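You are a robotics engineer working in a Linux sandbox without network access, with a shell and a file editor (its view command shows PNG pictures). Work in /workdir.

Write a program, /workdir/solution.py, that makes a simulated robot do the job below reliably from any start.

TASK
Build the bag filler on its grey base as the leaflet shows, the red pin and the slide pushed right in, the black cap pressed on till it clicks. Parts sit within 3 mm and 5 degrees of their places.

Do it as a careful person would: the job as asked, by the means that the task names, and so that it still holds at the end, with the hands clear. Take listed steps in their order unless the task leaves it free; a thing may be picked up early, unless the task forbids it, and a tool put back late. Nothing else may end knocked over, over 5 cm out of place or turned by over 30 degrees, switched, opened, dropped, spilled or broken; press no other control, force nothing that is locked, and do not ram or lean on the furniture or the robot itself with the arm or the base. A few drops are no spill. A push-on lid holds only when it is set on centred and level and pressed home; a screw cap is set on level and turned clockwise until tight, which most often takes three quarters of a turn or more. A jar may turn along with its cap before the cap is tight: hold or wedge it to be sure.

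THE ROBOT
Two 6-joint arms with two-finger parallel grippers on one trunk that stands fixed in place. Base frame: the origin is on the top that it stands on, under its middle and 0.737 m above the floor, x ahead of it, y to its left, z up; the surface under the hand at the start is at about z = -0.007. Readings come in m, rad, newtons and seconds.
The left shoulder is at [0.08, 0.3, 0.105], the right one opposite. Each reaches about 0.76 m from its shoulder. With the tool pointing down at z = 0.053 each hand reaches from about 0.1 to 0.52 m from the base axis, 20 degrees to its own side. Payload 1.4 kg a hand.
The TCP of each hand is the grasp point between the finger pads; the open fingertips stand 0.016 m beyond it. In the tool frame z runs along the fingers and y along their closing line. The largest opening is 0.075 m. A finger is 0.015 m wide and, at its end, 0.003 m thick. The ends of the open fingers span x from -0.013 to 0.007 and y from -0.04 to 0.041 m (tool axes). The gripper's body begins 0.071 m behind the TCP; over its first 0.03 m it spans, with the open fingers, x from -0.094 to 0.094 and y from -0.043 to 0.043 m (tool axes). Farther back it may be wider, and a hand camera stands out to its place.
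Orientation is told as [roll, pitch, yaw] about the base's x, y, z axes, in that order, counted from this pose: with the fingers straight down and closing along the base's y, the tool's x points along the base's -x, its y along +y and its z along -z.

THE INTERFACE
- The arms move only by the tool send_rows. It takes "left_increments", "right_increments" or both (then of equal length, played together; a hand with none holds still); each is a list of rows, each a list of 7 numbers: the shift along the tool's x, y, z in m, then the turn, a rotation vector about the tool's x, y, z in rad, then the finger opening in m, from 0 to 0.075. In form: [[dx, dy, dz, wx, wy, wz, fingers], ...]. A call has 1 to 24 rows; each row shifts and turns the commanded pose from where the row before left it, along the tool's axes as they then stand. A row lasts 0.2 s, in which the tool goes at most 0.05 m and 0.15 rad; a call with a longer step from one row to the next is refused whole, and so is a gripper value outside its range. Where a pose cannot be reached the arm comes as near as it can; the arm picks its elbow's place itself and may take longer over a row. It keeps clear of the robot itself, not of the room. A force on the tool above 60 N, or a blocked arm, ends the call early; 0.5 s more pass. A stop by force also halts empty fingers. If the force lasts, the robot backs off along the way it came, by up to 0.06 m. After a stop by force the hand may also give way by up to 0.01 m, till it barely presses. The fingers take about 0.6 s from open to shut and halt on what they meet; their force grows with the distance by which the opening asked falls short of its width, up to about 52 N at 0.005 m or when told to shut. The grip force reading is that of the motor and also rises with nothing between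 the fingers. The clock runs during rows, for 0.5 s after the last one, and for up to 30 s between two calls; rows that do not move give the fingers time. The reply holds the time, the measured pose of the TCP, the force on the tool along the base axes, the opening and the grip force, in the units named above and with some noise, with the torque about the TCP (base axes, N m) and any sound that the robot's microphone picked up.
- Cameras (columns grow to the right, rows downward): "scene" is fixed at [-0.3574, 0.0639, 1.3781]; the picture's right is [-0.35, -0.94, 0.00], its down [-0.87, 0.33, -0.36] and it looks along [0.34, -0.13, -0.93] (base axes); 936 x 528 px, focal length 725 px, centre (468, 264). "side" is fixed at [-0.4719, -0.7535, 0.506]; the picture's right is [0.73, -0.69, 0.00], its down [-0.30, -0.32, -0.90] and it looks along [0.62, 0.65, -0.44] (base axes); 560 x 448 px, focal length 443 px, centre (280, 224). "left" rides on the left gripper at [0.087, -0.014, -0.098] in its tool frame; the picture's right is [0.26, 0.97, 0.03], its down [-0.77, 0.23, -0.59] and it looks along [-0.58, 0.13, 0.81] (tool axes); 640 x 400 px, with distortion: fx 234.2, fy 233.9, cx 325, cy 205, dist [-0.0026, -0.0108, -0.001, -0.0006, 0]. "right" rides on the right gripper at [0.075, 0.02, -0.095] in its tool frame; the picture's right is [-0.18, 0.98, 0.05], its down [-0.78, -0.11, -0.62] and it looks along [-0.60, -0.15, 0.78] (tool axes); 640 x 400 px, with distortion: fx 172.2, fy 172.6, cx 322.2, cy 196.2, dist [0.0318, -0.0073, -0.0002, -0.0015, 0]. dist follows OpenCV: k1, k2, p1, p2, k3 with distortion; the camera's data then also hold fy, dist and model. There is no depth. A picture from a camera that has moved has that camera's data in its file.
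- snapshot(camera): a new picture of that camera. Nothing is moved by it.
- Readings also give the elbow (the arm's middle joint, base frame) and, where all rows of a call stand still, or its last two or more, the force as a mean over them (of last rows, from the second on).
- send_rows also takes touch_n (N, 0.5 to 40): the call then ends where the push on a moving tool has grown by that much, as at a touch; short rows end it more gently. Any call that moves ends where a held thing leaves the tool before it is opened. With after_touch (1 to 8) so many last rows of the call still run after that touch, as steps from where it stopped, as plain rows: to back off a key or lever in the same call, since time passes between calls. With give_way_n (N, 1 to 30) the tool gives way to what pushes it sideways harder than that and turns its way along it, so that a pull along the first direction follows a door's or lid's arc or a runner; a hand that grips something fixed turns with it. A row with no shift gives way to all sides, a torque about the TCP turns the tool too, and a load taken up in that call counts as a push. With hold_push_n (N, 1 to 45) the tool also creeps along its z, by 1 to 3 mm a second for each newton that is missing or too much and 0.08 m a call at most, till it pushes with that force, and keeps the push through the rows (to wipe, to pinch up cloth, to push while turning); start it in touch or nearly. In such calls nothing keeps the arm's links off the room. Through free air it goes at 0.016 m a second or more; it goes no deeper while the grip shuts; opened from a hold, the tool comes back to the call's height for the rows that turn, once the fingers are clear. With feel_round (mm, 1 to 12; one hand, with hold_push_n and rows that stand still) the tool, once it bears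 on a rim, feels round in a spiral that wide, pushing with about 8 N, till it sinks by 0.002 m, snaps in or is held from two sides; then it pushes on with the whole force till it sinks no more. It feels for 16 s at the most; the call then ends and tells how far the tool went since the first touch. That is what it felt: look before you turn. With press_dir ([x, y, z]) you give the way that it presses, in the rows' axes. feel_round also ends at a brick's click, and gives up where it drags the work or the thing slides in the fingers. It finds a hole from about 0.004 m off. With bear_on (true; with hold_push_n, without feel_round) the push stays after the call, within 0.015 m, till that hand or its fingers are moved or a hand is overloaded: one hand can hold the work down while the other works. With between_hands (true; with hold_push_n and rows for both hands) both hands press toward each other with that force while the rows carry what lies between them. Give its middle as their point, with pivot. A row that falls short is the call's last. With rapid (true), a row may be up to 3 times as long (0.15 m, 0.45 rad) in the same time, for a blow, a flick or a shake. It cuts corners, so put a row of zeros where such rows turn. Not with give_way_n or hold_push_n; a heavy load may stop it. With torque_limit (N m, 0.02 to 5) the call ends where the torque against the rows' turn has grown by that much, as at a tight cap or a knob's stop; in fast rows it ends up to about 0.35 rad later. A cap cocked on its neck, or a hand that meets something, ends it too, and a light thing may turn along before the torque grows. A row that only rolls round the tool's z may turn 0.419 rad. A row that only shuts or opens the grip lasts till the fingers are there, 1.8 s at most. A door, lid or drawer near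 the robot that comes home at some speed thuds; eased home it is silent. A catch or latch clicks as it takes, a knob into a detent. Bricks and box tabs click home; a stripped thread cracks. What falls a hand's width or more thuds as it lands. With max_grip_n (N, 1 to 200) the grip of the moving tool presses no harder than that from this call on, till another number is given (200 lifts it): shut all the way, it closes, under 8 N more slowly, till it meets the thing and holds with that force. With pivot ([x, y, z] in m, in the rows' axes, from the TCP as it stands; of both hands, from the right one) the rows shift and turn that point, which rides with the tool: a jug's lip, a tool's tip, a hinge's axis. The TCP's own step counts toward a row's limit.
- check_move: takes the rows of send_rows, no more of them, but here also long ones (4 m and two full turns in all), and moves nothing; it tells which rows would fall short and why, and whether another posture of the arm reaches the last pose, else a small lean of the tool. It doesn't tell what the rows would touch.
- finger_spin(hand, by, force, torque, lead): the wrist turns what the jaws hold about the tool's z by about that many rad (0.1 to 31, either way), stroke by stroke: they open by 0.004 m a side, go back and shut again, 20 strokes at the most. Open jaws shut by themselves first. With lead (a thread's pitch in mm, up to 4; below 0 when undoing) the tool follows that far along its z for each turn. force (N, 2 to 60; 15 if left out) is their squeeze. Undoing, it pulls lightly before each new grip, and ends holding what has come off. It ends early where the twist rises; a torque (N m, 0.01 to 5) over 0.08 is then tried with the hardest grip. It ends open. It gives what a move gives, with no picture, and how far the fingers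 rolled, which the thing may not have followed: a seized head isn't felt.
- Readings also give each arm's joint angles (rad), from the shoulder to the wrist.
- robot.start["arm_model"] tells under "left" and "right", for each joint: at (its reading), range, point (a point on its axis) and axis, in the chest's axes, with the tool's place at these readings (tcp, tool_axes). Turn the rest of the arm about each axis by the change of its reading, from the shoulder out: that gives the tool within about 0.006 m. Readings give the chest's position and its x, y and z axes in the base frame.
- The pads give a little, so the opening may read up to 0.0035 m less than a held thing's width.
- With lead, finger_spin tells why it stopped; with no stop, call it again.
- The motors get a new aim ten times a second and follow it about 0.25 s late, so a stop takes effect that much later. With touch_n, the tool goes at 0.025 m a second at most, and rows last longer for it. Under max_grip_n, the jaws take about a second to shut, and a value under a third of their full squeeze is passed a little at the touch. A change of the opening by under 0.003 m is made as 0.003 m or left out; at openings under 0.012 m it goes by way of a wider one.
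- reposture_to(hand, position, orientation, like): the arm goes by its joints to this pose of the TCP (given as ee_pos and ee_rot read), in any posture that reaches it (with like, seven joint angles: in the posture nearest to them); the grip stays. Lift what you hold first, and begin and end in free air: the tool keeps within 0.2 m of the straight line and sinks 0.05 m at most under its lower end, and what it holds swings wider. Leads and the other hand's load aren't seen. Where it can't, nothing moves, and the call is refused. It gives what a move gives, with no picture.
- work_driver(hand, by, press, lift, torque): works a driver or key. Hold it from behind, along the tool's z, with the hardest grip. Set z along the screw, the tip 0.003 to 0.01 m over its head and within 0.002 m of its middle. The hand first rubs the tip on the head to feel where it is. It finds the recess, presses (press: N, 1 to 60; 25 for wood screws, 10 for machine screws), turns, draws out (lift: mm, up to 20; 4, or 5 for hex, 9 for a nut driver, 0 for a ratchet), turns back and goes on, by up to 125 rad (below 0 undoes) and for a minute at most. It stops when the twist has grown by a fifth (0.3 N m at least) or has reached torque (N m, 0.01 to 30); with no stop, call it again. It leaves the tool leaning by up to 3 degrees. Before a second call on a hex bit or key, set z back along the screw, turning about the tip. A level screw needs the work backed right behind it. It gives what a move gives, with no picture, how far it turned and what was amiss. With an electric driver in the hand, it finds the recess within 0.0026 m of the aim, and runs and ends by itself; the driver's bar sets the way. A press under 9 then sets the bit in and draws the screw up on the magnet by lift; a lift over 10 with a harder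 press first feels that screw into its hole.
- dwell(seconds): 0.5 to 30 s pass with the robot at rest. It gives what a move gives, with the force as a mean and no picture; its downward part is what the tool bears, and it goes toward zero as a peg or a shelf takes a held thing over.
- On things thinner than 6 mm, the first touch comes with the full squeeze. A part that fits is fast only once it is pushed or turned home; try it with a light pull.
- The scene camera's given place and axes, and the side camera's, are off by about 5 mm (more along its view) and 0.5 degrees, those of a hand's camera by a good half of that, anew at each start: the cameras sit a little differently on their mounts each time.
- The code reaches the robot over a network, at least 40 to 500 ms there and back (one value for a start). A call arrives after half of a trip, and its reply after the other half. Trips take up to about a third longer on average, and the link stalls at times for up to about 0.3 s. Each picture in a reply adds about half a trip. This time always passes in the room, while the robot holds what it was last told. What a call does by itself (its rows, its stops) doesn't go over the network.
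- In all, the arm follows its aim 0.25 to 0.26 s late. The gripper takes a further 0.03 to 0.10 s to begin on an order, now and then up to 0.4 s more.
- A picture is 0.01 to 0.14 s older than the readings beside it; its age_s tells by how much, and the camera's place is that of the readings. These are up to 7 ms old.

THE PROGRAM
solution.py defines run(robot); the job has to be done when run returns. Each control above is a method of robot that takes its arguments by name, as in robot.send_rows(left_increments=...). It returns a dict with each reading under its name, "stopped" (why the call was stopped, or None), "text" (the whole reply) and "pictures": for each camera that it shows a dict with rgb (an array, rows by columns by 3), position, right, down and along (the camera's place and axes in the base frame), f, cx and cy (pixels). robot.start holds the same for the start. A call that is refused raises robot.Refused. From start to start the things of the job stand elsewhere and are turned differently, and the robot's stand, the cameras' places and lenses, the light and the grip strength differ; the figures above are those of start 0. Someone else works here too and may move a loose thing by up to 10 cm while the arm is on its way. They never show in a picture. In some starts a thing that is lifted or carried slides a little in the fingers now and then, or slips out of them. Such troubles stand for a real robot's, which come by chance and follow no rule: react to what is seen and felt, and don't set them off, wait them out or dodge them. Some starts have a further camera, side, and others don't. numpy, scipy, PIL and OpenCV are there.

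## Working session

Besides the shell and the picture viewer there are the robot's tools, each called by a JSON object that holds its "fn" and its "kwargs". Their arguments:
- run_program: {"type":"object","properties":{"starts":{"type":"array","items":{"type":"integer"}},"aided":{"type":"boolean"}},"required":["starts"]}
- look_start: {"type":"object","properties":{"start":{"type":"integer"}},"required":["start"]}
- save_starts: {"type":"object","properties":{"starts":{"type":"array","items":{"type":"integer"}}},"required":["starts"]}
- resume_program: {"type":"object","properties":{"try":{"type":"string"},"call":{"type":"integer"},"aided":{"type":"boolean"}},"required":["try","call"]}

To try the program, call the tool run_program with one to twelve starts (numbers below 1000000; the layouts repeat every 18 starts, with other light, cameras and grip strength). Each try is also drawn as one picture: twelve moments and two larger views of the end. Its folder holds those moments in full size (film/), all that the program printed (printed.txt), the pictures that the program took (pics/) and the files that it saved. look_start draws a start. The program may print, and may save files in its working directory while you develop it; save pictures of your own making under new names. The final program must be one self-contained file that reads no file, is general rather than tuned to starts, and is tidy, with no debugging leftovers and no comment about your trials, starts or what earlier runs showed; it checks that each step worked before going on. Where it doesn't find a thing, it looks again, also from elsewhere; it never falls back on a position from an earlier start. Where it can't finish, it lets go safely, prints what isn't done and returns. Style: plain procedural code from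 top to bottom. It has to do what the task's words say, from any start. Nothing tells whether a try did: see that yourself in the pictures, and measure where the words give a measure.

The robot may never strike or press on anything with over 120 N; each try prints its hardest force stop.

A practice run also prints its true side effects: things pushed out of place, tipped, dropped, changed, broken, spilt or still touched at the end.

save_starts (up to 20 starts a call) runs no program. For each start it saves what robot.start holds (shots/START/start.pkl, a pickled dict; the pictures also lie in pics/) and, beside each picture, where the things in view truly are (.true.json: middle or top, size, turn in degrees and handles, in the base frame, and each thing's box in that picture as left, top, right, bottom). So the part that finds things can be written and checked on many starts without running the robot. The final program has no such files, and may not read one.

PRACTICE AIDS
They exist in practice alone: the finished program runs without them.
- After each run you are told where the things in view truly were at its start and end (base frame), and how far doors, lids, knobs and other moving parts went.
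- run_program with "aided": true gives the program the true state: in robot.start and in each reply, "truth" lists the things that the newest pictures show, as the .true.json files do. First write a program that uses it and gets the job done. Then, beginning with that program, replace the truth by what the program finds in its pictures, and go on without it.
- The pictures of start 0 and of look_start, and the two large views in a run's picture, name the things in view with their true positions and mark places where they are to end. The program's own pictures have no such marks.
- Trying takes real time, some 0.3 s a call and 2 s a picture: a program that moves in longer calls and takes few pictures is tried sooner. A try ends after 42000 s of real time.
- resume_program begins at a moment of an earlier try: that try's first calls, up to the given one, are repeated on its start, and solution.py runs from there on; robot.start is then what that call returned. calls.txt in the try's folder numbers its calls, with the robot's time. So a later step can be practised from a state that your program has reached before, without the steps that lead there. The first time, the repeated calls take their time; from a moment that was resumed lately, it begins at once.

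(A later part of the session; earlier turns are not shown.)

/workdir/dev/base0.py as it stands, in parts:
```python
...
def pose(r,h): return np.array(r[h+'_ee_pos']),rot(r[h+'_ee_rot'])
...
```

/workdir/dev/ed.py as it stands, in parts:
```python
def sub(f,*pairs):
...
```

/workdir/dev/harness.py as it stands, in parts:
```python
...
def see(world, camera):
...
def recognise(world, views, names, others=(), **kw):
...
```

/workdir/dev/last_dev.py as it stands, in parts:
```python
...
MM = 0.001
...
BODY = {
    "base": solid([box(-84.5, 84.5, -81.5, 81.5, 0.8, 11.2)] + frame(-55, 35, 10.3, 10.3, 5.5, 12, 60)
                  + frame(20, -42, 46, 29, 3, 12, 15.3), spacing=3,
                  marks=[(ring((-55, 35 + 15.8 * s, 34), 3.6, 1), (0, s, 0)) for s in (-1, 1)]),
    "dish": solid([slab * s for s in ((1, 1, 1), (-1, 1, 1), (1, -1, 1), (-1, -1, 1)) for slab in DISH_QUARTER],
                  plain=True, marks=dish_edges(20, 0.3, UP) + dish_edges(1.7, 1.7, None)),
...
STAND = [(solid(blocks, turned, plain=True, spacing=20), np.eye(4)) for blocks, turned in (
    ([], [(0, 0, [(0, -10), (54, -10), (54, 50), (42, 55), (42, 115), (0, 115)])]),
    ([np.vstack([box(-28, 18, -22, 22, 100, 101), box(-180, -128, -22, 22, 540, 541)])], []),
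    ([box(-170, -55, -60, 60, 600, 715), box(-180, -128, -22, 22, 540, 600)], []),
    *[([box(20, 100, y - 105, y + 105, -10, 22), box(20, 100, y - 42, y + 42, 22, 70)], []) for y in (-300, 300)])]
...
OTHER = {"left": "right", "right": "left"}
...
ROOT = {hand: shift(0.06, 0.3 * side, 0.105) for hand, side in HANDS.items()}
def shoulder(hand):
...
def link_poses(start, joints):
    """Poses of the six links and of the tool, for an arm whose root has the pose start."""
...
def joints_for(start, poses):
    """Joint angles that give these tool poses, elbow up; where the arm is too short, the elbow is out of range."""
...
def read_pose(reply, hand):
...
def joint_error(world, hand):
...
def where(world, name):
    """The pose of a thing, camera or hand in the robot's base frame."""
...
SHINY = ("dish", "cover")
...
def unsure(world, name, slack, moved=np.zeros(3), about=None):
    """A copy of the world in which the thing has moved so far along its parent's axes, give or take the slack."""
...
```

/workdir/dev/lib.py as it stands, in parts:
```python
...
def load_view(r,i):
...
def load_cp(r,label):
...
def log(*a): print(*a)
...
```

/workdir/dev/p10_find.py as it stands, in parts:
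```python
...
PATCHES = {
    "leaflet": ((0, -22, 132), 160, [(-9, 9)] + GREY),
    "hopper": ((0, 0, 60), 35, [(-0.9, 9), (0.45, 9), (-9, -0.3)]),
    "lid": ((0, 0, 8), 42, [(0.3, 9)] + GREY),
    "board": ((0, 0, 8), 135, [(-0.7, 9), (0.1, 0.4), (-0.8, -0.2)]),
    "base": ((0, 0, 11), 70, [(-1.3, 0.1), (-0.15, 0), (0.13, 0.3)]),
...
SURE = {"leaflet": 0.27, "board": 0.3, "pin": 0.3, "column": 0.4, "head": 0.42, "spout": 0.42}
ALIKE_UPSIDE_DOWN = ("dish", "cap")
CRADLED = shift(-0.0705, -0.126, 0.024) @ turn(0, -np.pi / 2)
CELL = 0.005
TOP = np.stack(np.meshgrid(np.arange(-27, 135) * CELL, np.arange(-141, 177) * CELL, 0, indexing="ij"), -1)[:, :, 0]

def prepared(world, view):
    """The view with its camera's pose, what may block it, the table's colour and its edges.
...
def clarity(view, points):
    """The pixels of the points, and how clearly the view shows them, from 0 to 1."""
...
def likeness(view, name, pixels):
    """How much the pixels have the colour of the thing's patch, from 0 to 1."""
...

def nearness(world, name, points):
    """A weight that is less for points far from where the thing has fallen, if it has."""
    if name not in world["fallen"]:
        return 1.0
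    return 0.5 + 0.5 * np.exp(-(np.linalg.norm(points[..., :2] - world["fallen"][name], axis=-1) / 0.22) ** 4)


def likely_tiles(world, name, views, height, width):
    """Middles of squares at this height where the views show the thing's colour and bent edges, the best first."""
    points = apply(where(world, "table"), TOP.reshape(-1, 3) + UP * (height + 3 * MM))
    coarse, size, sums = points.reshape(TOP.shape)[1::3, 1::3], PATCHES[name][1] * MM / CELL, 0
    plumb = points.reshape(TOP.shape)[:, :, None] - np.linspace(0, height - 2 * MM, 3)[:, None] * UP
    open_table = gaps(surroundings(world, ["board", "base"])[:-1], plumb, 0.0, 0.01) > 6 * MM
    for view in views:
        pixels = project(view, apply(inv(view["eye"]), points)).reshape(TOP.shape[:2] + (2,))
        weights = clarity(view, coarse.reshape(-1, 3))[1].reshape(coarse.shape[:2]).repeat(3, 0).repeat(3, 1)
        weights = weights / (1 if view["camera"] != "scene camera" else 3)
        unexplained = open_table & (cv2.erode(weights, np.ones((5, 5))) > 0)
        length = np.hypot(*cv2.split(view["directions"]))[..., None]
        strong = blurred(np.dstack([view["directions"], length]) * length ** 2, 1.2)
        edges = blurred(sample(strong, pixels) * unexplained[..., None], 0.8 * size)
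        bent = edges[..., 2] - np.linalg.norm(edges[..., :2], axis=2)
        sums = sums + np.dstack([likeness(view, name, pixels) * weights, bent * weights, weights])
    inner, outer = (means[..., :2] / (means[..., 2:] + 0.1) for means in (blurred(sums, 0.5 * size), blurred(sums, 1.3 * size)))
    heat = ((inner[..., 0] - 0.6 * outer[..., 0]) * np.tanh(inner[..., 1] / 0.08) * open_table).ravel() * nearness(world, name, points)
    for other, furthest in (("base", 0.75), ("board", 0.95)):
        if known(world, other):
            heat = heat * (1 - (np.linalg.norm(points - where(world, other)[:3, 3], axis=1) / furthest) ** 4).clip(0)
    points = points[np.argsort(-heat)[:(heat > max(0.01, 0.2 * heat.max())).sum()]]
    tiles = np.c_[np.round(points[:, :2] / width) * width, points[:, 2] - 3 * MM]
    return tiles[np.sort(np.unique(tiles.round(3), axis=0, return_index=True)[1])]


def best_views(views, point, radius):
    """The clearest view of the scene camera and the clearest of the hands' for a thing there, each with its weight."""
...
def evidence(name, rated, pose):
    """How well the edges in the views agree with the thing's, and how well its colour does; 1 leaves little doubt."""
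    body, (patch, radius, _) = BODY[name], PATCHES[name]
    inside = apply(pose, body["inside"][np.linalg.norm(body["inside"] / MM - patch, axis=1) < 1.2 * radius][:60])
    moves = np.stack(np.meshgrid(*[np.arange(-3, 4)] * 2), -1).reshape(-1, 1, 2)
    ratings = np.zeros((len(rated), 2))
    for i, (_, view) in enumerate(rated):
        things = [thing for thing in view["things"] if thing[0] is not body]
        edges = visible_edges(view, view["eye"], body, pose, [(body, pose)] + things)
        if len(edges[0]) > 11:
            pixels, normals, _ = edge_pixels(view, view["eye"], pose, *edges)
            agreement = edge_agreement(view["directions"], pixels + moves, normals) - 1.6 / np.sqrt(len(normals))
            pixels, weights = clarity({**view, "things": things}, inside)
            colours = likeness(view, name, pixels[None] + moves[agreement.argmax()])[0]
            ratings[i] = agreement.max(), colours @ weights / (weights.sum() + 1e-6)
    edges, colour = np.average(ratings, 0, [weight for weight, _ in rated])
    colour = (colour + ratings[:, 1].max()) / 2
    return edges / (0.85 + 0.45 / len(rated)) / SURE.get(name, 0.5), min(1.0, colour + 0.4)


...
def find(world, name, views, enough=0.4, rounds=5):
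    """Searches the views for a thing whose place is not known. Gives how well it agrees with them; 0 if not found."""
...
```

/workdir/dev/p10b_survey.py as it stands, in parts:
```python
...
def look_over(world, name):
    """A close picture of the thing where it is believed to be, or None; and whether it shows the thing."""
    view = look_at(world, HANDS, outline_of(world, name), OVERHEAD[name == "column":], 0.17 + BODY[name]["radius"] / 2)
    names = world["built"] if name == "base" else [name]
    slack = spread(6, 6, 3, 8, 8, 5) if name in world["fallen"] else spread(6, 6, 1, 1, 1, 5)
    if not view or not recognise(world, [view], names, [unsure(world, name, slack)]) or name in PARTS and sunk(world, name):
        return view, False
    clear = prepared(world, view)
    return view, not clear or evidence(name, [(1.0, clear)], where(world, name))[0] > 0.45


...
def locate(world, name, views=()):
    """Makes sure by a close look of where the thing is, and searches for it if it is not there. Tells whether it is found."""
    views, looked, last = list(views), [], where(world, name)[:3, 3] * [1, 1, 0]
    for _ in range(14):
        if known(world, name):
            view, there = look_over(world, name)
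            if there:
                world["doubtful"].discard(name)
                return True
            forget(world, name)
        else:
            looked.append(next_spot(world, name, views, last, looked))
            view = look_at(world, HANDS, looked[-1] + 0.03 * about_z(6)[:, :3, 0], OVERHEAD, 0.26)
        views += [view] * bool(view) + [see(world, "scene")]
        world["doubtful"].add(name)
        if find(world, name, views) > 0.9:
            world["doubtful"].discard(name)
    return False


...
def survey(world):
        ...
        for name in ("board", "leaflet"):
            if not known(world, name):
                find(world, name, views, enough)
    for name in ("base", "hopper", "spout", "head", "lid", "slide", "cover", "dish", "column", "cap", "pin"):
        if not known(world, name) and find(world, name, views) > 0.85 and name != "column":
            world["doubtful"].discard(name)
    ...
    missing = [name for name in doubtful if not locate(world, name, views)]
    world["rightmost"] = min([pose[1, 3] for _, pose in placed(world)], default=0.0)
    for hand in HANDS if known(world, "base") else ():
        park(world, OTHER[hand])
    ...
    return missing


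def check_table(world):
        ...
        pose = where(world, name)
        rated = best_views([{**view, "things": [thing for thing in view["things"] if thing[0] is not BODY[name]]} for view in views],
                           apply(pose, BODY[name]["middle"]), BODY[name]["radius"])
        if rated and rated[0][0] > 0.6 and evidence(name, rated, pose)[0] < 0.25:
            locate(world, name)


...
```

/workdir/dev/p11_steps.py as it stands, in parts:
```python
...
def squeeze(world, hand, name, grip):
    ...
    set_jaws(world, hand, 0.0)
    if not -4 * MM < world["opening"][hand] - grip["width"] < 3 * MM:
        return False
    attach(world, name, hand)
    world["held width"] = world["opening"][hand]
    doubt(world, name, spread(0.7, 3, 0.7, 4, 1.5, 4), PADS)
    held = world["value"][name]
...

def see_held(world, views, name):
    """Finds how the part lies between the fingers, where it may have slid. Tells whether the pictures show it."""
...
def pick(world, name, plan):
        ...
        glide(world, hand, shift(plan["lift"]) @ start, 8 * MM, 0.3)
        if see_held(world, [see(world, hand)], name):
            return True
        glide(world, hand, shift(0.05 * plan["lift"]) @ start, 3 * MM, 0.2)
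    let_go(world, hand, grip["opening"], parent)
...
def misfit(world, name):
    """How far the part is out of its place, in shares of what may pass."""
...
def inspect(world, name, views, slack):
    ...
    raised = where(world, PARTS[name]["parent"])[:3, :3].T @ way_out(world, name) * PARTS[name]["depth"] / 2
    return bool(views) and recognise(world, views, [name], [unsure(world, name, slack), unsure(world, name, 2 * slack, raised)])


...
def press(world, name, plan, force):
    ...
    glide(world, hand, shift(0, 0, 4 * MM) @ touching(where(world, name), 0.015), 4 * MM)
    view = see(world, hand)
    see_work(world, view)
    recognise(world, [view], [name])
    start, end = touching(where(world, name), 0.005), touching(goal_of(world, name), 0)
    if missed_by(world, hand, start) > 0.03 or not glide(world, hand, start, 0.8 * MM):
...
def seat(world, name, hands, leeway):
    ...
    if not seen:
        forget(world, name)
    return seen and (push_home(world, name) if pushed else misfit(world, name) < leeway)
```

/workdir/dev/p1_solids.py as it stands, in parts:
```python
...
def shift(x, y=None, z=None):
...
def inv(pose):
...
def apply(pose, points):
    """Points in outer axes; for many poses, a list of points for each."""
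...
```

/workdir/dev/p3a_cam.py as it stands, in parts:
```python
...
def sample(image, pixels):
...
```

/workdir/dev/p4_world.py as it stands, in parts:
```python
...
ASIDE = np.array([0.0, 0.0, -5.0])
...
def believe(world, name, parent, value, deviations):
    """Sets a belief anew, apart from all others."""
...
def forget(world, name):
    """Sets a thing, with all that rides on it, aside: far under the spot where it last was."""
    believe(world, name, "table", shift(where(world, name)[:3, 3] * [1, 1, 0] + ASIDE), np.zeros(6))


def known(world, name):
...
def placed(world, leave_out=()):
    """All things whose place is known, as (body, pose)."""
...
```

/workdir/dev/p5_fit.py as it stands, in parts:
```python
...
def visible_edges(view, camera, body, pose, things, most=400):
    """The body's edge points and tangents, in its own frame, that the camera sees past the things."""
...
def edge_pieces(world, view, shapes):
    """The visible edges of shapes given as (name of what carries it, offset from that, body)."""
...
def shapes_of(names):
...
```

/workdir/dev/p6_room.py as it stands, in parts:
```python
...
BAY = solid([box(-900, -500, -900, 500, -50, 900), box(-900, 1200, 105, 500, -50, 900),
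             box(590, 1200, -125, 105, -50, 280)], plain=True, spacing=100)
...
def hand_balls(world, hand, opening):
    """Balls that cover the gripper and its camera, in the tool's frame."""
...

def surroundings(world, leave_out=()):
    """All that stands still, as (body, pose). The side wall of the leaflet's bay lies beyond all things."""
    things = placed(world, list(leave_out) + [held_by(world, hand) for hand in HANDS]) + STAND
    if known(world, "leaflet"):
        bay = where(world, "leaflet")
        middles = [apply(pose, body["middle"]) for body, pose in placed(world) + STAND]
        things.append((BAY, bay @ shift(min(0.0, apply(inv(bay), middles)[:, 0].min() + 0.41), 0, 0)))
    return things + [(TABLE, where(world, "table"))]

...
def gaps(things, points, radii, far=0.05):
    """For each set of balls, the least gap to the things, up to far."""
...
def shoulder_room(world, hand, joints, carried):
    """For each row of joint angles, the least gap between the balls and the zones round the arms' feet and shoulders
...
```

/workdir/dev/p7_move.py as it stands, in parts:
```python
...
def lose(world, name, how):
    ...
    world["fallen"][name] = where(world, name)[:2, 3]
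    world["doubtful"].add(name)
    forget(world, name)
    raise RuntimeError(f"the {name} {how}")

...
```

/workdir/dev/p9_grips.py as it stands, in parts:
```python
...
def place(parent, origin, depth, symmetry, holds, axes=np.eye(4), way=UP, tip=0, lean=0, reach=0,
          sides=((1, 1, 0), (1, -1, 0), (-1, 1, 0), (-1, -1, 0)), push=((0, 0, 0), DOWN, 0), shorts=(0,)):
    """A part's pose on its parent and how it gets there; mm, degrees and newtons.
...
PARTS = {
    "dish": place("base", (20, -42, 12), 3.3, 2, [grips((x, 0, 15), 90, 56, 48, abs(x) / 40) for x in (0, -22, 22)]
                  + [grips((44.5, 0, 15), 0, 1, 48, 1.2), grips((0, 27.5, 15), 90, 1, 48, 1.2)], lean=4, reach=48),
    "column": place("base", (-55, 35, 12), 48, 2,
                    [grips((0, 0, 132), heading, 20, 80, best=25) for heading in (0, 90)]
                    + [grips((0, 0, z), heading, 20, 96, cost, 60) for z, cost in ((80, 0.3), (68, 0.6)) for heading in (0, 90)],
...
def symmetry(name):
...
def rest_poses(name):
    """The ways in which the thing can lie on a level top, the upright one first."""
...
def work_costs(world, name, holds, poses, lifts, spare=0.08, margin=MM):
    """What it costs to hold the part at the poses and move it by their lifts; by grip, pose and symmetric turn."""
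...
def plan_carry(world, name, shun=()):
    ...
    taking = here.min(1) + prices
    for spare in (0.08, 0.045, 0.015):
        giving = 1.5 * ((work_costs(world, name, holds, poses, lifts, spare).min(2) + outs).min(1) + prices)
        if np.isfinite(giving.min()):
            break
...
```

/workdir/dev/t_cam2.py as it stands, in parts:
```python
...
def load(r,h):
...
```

```bash
cd /workdir/dev; export OMP_NUM_THREADS=1 OPENBLAS_NUM_THREADS=1; cat > t.py <<'E'
from lib import *
def hue(world, view, name, tol):
    view = prepared(world, view)
    if not view: return np.nan
    body=BODY[name]
    pixels, weights = clarity({**view, "things": [t for t in view["things"] if t[0] is not body]}, apply(where(world, name), body["inside"][:200]))
    logs = 2 * np.log(np.maximum(sample(view["tone"], pixels[None]), 1) / view["table tone"])
    colours = np.dstack([logs.max(2), logs[..., 0] - logs[..., 1], logs[..., 2] - logs[..., 1]])
    low, high = np.array(PATCHES[name][2]).T
    l=np.exp(-(((colours - np.clip(colours, low, high)) / [tol, 0.09, 0.09]) ** 2).sum(-1))[0]
    return l@weights/(weights.sum()+1e-6)
def one(a):
    r,i,n,real,m,w=a; v=load_view(r,i); w={**w,'cov':w['cov'].astype(float),'fallen':{}}
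    return hue(w,v,n,.17),hue(w,v,n,1),misfit(w,n),m
from multiprocessing import Pool
A=[a for a in pickle.load(open('phantom.pkl','rb')) if a[4]>(.43 if a[2] in SHINY else .48)]
with Pool(2) as p: B=p.map(one,A)
for n in list(PARTS):
    for real in (True,False):
        S=np.array([b for a,b in zip(A,B) if a[2]==n and a[3]==real and not np.isnan(b[0])])
        if not len(S): continue
        f=lambda x:np.sort(np.round(np.array(x)*100).astype(int))[slice(0,7) if real else slice(-7,None)]
        print(n,real,f(S[:,0]),f(S[:,1]),'' if real else np.sort(S[:,2])[:6].round(1))
E
time python3 t.py
```

```text
dish True [38 43 44 52 62 66 69] [55 65 66 78 82 87 87] 
column True [13 13 14 15 17 18 18] [72 73 73 77 80 81 82] 
column False [ 0  6  7 13 43 87 96] [35 46 65 81 82 95 99] [ 0.4  3.6  4.2  8.2 11.  12.2]
pin True [37 44 49 57 59 60 63] [58 66 75 75 76 78 78] 
pin False [0 0 0 0 0 0 0] [0 0 0 0 0 0 0] [0.4 1.  1.  1.1 1.2 1.2]
head True [93 93 95 95 96 96 96] [93 93 95 95 96 96 96] 
head False [0] [0] [1.2]
cap True [75 85 86 87 88 89 89] [77 87 88 88 89 90 91] 
cap False [23 24 29 34 49 64 72] [80 82 86 87 89 94 98] [1.5 1.9 2.1 3.4 3.4 3.4]
spout True [48 69 72 79 79 79 81] [48 70 72 79 79 84 86] 
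spout False [0 0 0] [0 0 0] [ 3.4  6.6 10. ]
slide True [0 0 0 0 0 1 4] [27 33 36 40 44 54 75] 
slide False [25 28 28 29 33 35 48] [33 34 38 41 45 48 50] [0.7 0.9 1.  1.  1.1 1.1]
cover True [92 93 93 93 94 94 95] [92 93 93 93 94 94 95] 
cover False [79 79 83 83 87 89 93] [79 79 83 83 87 89 93] [0.8 1.3 1.8 2.  2.  2.4]
hopper True [68 71 74 78 79 79 79] [68 71 74 78 79 79 79] 
hopper False [0 1] [0 1] [2.4 3.7]
lid True [ 9  9 25 30 37 39 41] [69 70 73 74 74 74 74] 
lid False [ 2  2  2  2  4  9 17] [ 9 10 10 22 24 40 77] [0.5 0.9 1.  1.4 1.4 1.4]
real	0m16.424s
user	0m26.189s
sys	0m4.795s
```

```bash
cd /workdir/dev; export OMP_NUM_THREADS=1 OPENBLAS_NUM_THREADS=1
grep -h "would meet\|robot's body\|own body" ../runs/03*/log.txt ../runs/029*/log.txt | sed -E 's/.*\(row [0-9]+: //; s/; short.*//' | sort | uniq -c; cat > t.py <<'E'
from lib import *
for d in sorted(glob.glob('/workdir/runs/03*')+glob.glob('/workdir/runs/02[5-9]*')):
    if not os.path.exists(d+'/log.pkl') or not os.path.exists(d+'/start.pkl') or not glob.glob(d+'/cp_*end.pkl'): continue
    w=load_cp(d.split('/')[-1],'end'); aim=dict(pickle.load(open(d+'/start.pkl','rb')))
    for n,name,kw,rep in pickle.load(open(d+'/log.pkl','rb')):
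        if name!='send_rows': continue
        h='left' if 'left_increments' in kw else 'right'; o=OTHER[h]
        P=read_pose(rep,h); met='other arm' in rep['text']
        if np.linalg.norm(P[:3,3]-shoulder(o))>.25 and not met: continue
        B=hand_balls(w,h,rep[h+'_opening']); jo=joints_for(ROOT[o],read_pose(rep,o)); L=link_poses(ROOT[o],jo)
        p=apply(inv(ROOT[o])@P,B[:,:3])/MM; g=np.linalg.norm(np.maximum(np.abs(p)-(15,15,0),0),axis=1)-55-B[:,3]/MM; k=g.argmin()
        if met or g.min()<12:
            j=joints_for(ROOT[h],P)
            print(d[-12:],n,'MET' if met else '   ',f'{g.min():.0f} all {shoulder_room(w,h,j[None]+joint_error(w,h),B)[0]*1e3:.0f} ball',k,p[k].round(),'swing',np.degrees(jo[:2]).round(),'palm',apply(inv(ROOT[o])@P,[(.09,0,-.08)]).round(3)[0]*1e3)
E
python3 t.py | tail -40
```

```text
      3 the arm would meet the other arm
      5 the arm would meet the robot's body
```

```bash
cd /workdir/dev; export OMP_NUM_THREADS=1 OPENBLAS_NUM_THREADS=1; sed -i "s/ or not os.path.exists(d+'\/start.pkl')//; s/; aim=dict(pickle.load(open(d+'\/start.pkl','rb')))//" t.py; python3 t.py | tail -40; grep "would meet" ../runs/03*/log.txt ../runs/029*/log.txt | sed -E 's/send_rows.*\(row//' | cut -c1-150
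```

```text
/029_start15 264     6 all 6 ball 208 [ 75. -19.   9.] swing [ 16. -10.] palm [ 151. -106.  -84.]
/029_start15 278     3 all 3 ball 16 [ 49. -80. -10.] swing [ 16. -10.] palm [ 32. -70. -32.]
/029_start15 279     3 all 3 ball 16 [ 49. -80. -11.] swing [ 16. -10.] palm [ 31. -71. -33.]
/029_start15 280     3 all 3 ball 16 [ 49. -80. -11.] swing [ 16. -10.] palm [ 31. -71. -33.]
/029_start15 281     4 all 4 ball 16 [ 50. -80. -11.] swing [ 16. -10.] palm [ 32. -71. -33.]
/029_start15 282     8 all 8 ball 16 [ 50. -80.  29.] swing [ 16. -10.] palm [ 32. -71.   6.]
/029_start15 285     3 all 3 ball 16 [ 50. -80.   4.] swing [ 16. -10.] palm [ 32. -70. -18.]
/029_start15 286     3 all 3 ball 16 [ 50. -80.   4.] swing [ 16. -10.] palm [ 32. -70. -18.]
/029_start15 287     3 all 3 ball 16 [ 50. -80.   4.] swing [ 16. -10.] palm [ 32. -70. -18.]
/030_start47 144     -1 all -1 ball 0 [ 67. -68.  -1.] swing [ 1. -9.] palm [237. -69. -33.]
/030_start47 145     -1 all -1 ball 0 [ 66. -68.  -2.] swing [ 1. -9.] palm [236. -68. -33.]
/030_start47 146     -1 all -1 ball 0 [ 68. -67.  -2.] swing [ 1. -9.] palm [237. -68. -33.]
/030_start47 147     -1 all -1 ball 0 [ 67. -67.  -2.] swing [ 1. -9.] palm [237. -68. -32.]
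/030_start47 148     -1 all -1 ball 0 [ 67. -67.  -2.] swing [ 1. -9.] palm [237. -68. -33.]
/030_start47 149     9 all 9 ball 0 [ 68. -68.  38.] swing [ 1. -9.] palm [237. -71.   5.]
/030_start47 150     12 all 12 ball 1 [ 68. -80.  23.] swing [ 1. -9.] palm [238. -69.  16.]
/030_start47 425     9 all 7 ball 25 [42. 69. 23.] swing [-17.  -9.] palm [ 74. 216. -96.]
/035_start41 378     12 all 12 ball 1 [ 98. -40.  -0.] swing [-0. -9.] palm [262. -83.  19.]
/036_start52 307     12 all 12 ball 175 [ 70. -49.  18.] swing [34. -8.] palm [ 102. -181. -100.]
/036_start52 308     11 all 11 ball 175 [ 70. -48.  17.] swing [34. -8.] palm [ 103. -179. -103.]
/036_start54 240     5 all 5 ball 0 [ 69. -73.   5.] swing [-16.  -9.] palm [ 237. -102.  -25.]
/036_start54 241     3 all 3 ball 0 [ 69. -71.   4.] swing [-16.  -9.] palm [ 236. -100.  -26.]
/036_start54 242     4 all 4 ball 0 [ 69. -72.   4.] swing [-16.  -9.] palm [ 236. -101.  -26.]
039_start209 123     11 all 11 ball 0 [ 74. -74.  19.] swing [-0. -8.] palm [242. -82. -15.]
039_start209 125 MET -5 all -5 ball 0 [ 70. -57.   9.] swing [-0. -8.] palm [239. -64. -25.]
039_start209 126     -5 all -5 ball 0 [ 70. -57.   9.] swing [-0. -8.] palm [239. -64. -25.]
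039_start213 153     7 all 7 ball 208 [ 74. -26.  14.] swing [ 17. -11.] palm [ 148. -115.  -79.]
039_start213 155 MET 5 all 5 ball 218 [ 75. -18.   4.] swing [ 17. -11.] palm [ 148. -100.  -85.]
039_start213 156     5 all 5 ball 218 [ 75. -18.   4.] swing [ 17. -11.] palm [ 148. -100.  -85.]
039_start213 170     3 all 3 ball 16 [ 50. -80.  -8.] swing [ 17. -11.] palm [ 34. -74. -31.]
039_start213 171     1 all 1 ball 16 [ 49. -78.  -8.] swing [ 17. -11.] palm [ 33. -72. -31.]
039_start213 172     0 all 0 ball 16 [ 48. -78.  -8.] swing [ 17. -11.] palm [ 32. -71. -31.]
039_start213 173     8 all 8 ball 16 [ 48. -78.  36.] swing [ 17. -11.] palm [ 32. -72.  12.]
039_start213 175     -1 all -1 ball 16 [ 47. -78.  -2.] swing [ 17. -11.] palm [ 31. -71. -25.]
039_start213 176     0 all 0 ball 16 [ 48. -78.  -4.] swing [ 17. -11.] palm [ 32. -71. -27.]
039_start213 177     0 all 0 ball 16 [ 48. -78.  -4.] swing [ 17. -11.] palm [ 32. -71. -27.]
039_start213 178     -1 all -1 ball 16 [ 48. -77.   0.] swing [ 17. -11.] palm [ 32. -70. -23.]
039_start214 262     12 all 12 ball 175 [ 72. -45.  17.] swing [34. -9.] palm [ 105. -178. -101.]
039_start216 175     4 all 4 ball 0 [ 69. -72.   4.] swing [-16. -10.] palm [ 236. -102.  -24.]
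039_start216 176     4 all 4 ball 0 [ 69. -73.   3.] swing [-16. -10.] palm [ 236. -102.  -24.]
../runs/036_start53/log.txt:[199]      6: the arm would meet the robot's body; short by 0.016 m and 0.0 rad)
../runs/039_start209/log.txt:[125]      3: the arm would meet the other arm; short by 0.007 m and 0.017 rad)
../runs/039_start213/log.txt:[155]      3: the arm would meet the other arm; short by 0.009 m and 0.035 rad)
../runs/029_start11/log.txt:[311]      2: the arm would meet the robot's body; short by 0.004 m and 0.0 rad)
../runs/029_start11/log.txt:[545]      2: the arm would meet the robot's body; short by 0.008 m and 0.0 rad)
../runs/029_start11/log.txt:[619]      1: the arm would meet the robot's body; short by 0.007 m and 0.0 rad)
../runs/029_start15/log.txt:[248]      2: the arm would meet the robot's body; short by 0.011 m and 0.017 rad)
../runs/029_start15/log.txt:[263]      2: the arm would meet the other arm; short by 0.009 m and 0.0 rad)
```

```bash
cd /workdir/dev; export OMP_NUM_THREADS=1 OPENBLAS_NUM_THREADS=1; python3 - <<'E'
from ed import *
sub('p4_world.py','''    believe(world, name, "table", shift(where(world, name)[:3, 3] * [1, 1, 0] + ASIDE), np.zeros(6))
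''','''    believe(world, name, "table", shift(where(world, name)[:3, 3] * [1, 1, 0] + ASIDE), np.zeros(6))
    world["doubtful"] = world["doubtful"] | {name}
''')
sub('p7_move.py','''    world["doubtful"].add(name)
    forget(world, name)
''','''    forget(world, name)
''')
sub('p10b_survey.py','''        world["doubtful"].add(name)
        if find(''','''        if find(''',
'''    clear = prepared(world, view)
    return view, not clear or evidence(name, [(1.0, clear)], where(world, name))[0] > 0.45
''','''    rated = [(1.0, clear) for clear in usable(world, [view])]
    return view, has_colour(world, [view], name) and (not rated or evidence(name, rated, where(world, name))[0] > 0.45)
''',
'''    world["rightmost"] = min([pose[1, 3] for _, pose in placed(world)], default=0.0)
''','''    world.update(rightmost=min([pose[1, 3] for _, pose in placed(world)], default=0.0), wall=wall_offset(world))
''')
sub('p6_room.py','''def surroundings(world, leave_out=()):
    """All that stands still, as (body, pose). The side wall of the leaflet's bay lies beyond all things."""
''','''def wall_offset(world):
    """How far the side wall of the leaflet's bay must lie beyond its nearest possible place.

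    It is well beyond all things as they are laid out, and just beyond those that get near it later."""
    ends = [(body["radius"] if "wall" in world and body["radius"] < 0.09 else 0.09)
            - apply(inv(where(world, "leaflet")) @ pose, body["middle"])[0] for body, pose in placed(world) + STAND]
    return max(world.get("wall", 0.0), max(ends) - 0.5)


def surroundings(world, leave_out=()):
    """All that stands still, as (body, pose); the table comes last."""
''','''        bay = where(world, "leaflet")
        middles = [apply(pose, body["middle"]) for body, pose in placed(world) + STAND]
        things.append((BAY, bay @ shift(min(0.0, apply(inv(bay), middles)[:, 0].min() + 0.41), 0, 0)))
''','''        things.append((BAY, where(world, "leaflet") @ shift(-wall_offset(world), 0, 0)))
''')
sub('p10_find.py','''ALIKE_UPSIDE_DOWN''' + ''' = ("dish", "cap")
''','''LEAST_COLOUR = {"pin": 0.12, "cap": 0.35, "spout": 0.15, "hopper": 0.15, "lid": 0.3}
ALIKE_UPSIDE_DOWN = ("dish", "cap")
''','''def nearness(world''','''def past(view, name):
    """The view, with the thing not counted among those that block it."""
    return {**view, "things": [thing for thing in view["things"] if thing[0] is not BODY[name]]}


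def has_colour(world, views, name):
    """Whether the pictures show enough of the thing's colour, in full light or in shade, where it is believed to be."""
    surplus = 0.0
    for view in usable(world, views) if name in LEAST_COLOUR else ():
        pixels, weights = clarity(past(view, name), apply(where(world, name), BODY[name]["inside"][:200]))
        alike = [likeness({**view, "table tone": light * view["table tone"]}, name, pixels[None])[0] for light in (1, 0.6)]
        surplus += (np.max(alike, 0) - LEAST_COLOUR[name]) @ weights
    return surplus >= 0


def nearness(world''',
'''    open_table = gaps(surroundings(world, ["board", "base"])[:-1], plumb, 0.0, 0.01) > 6 * MM
''','''    if "wall" in world and symmetry(name) > 4:
        world = {**world, "wall": world["wall"] + ROLLING_ROOM}
    open_table = gaps(surroundings(world, ["board", "base"])[:-1], plumb, 0.0, 0.01) > 6 * MM
''','''CELL = 0.005
''','''ROLLING_ROOM = 0.12
CELL = 0.005
''',
'''        things = [thing for thing in view["things"] if thing[0] is not body]
        edges = visible_edges(view, view["eye"], body, pose, [(body, pose)] + things)
''','''        edges = visible_edges(view, view["eye"], body, pose, [(body, pose)] + past(view, name)["things"])
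''','''clarity({**view, "things": things}, inside)''','''clarity(past(view, name), inside)''')
sub('p10b_survey.py','''        rated = best_views([{**view, "things": [thing for thing in view["things"] if thing[0] is not BODY[name]]} for view in views],
                           apply(pose, BODY[name]["middle"]), BODY[name]["radius"])
''','''        rated = best_views([past(view, name) for view in views], apply(pose, BODY[name]["middle"]), BODY[name]["radius"])
''')
sub('p11_steps.py','''    if not -4 * MM < world["opening"][hand] - grip["width"] < 3 * MM:
        return False
''','''    if not -4 * MM < world["opening"][hand] - grip["width"] < 3 * MM:
        if world["opening"][hand] < grip["width"] / 2:
            forget(world, name)
        return False
''','''        if see_held(world, [see(world, hand)], name):
            return True
''','''        view = see(world, hand)
        if see_held(world, [view], name) or not edge_pieces(world, view, shapes_of([name])):
            return True
''','''    return bool(views) and recognise(world, views, [name], [unsure(world, name, slack), unsure(world, name, 2 * slack, raised)])
''','''    others = [unsure(world, name, slack), unsure(world, name, 2 * slack, raised)]
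    return bool(views) and recognise(world, views, [name], others) and has_colour(world, views, name)
''')
sub('p9_grips.py','''    for spare in (0.08, 0.045, 0.015):
        giving = 1.5 * ((work_costs(world, name, holds, poses, lifts, spare).min(2) + outs).min(1) + prices)
''','''    endwise = [abs(PARTS[name]["way"] @ (PARTS[name]["pose"] @ grip["pose"])[:3, 1]) > 0.9 for grip in holds]
    for spare in (0.08, 0.045, 0.015):
        giving = 1.5 * ((work_costs(world, name, holds, poses, lifts, spare).min(2) + outs).min(1) + prices)
        giving[endwise] = np.inf
''')
E
python3 -c "
from lib import *
for p in rest_poses('pin'): print(p[2,:], np.degrees(np.arccos(p[2,2])))
"; grep -h "see.* pin" ../runs/039_start213/log.txt | tail -2 | cut -c1-140
```

```text
[0. 0. 1. 0.] 0.0
[ 0.5  -0.87  0.    0.01] 90.0
[174]  see r174 pin 0 0 0 0 NOT SEEN [0.0 0.0 0.0 0.0 0.0 0.0] err [-2.8 -4.6 3.9] yaw 1.7 tilt 89.2/91
[184]  see r184 pin 52 56 moved [-1.4 0.5 -1.9 0.3 -0.9 -4.1] err [-22.2 -174.9 23.2] yaw 24.3 tilt 87.9/90
```

```bash
cd /workdir/dev; ls; cat order.txt; wc -l p*.py; cat m6.py | head -120
```

```text
ba.pkl
ba.py
bak10
bak11
bak12
bak7
bak8
bak9
base0.py
brief.sh
build.py
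calls.py
creep.py
depth.py
ed.py
err.py
fake0.py
find.txt
fing.py
harness.py
judge.py
kin0.py
last_dev.py
lib.py
m1.py
m2.py
m3.py
m4.py
m5.py
m6.py
m7.py
moved.txt
moves.py
names.py
order.txt
p0_head.py
p10_find.py
p10b_survey.py
p11_steps.py
p12_main.py
p1_solids.py
p2_parts.py
p3_arm.py
p3a_cam.py
p4_world.py
p5_fit.py
p6_room.py
p7_move.py
p8_look.py
p9_grips.py
path.py
ph2.pkl
ph3.pkl
phantom.pkl
rect.py
refit.py
selfP.pkl
shapes_par.py
sheet.py
slides.py
slips.py
t.py
t2.py
t_cam.py
t_cam2.py
t_cam3.py
t_cam4.py
t_cam5.py
t_edge.py
t_ekf.py
t_find.py
t_head.py
t_map.py
t_mem.py
t_moved.py
t_novel.py
t_phantom.py
t_pin.py
t_plan.py
t_rest.py
t_self.py
t_self2.py
t_self3.py
t_self4.py
t_why.py
views0.py
x.npy
p0_head p1_solids p2_parts p3_arm p3a_cam p4_world p5_fit p6_room p7_move p8_look p9_grips p10_find p10b_survey p11_steps p12_main
    13 p0_head.py
   241 p10_find.py
   132 p10b_survey.py
   382 p11_steps.py
    96 p12_main.py
   197 p1_solids.py
    82 p2_parts.py
    67 p3_arm.py
    49 p3a_cam.py
   188 p4_world.py
   151 p5_fit.py
   157 p6_room.py
   177 p7_move.py
    90 p8_look.py
   225 p9_grips.py
    13 path.py
  2260 total
_run, _build_in, _survey, _new_world, _find, _locate, _find_hole = run, build_in, survey, new_world, find, locate, find_hole
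def build_in(world, name):
    if name in world["built"]: return True
    checkpoint(world, name)
    if name == DEV.get("until"): raise SystemExit
    return _build_in(world, name)
def survey(world):
    if RESUME:
        for h in HANDS:
            if held_by(world, h): let_go(world, h, 0.033)
        return []
    r = _survey(world); log("survey", r, [np.degrees(world["value"][h + " error"]) for h in HANDS], world["value"]["table"][2, 3] * 1e3); return r
def new_world(robot):
    DEV["world"] = restored(robot) if RESUME else _new_world(robot); return DEV["world"]
def find(world, name, *a, **k):
    m = DEV.get("mute"); DEV["mute"] = 1; t = _time.time(); q = _find(world, name, *a, **k); DEV["mute"] = m
    log(" find", name, f"{q:.2f} {_time.time() - t:.0f}s", where(world, name)[:3, 3] * 1e3); return q
def locate(world, name, *a):
    r = _locate(world, name, *a)
    if not r: log(" locate FAILED", name)
    return r
def find_hole(world):
    r = _find_hole(world); log(" hole", r); return r
def run(robot):
    try:
        _run(Logged(robot))
    except BaseException:
        import traceback; log(traceback.format_exc()); print("CRASH")
    for c in robot.start["pictures"]:
        if c not in HANDS: Logged(robot).snapshot(camera=c)
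    checkpoint(DEV["world"], "end"); finish()
_send = send
def send(world, hand, aims):
    name = held_by(world, hand); plan = DEV.get("drops", {}).get(name)
    if plan:
        if plan[0] < len(aims):
            k = plan.pop(0) + 1
            if _send(world, hand, aims[:k]): return "stopped"
            log("DROP", name, (where(world, name) - goal_of(world, name))[:3, 3] * 1e3)
            world["robot"].send_rows(**{hand + "_increments": [[0] * 6 + [min(0.075, world["opening"][hand] + 0.016)]] * 2})
            _send(world, hand, np.array([world["aim"][hand]] * 3)); aims = aims[k - 1:]
        else: plan[0] -= len(aims)
    return _send(world, hand, aims)
_run2 = run
def run(robot):
    dice = np.random.default_rng(1 if RESUME else int(abs(robot.start["pictures"]["scene"]["position"][0]) * 1e6))
    DEV["drops"] = {n: [int(dice.integers(8, 34)) for _ in range(DROPS.split(",").count(n))] for n in PARTS}
    _run2(robot)
```

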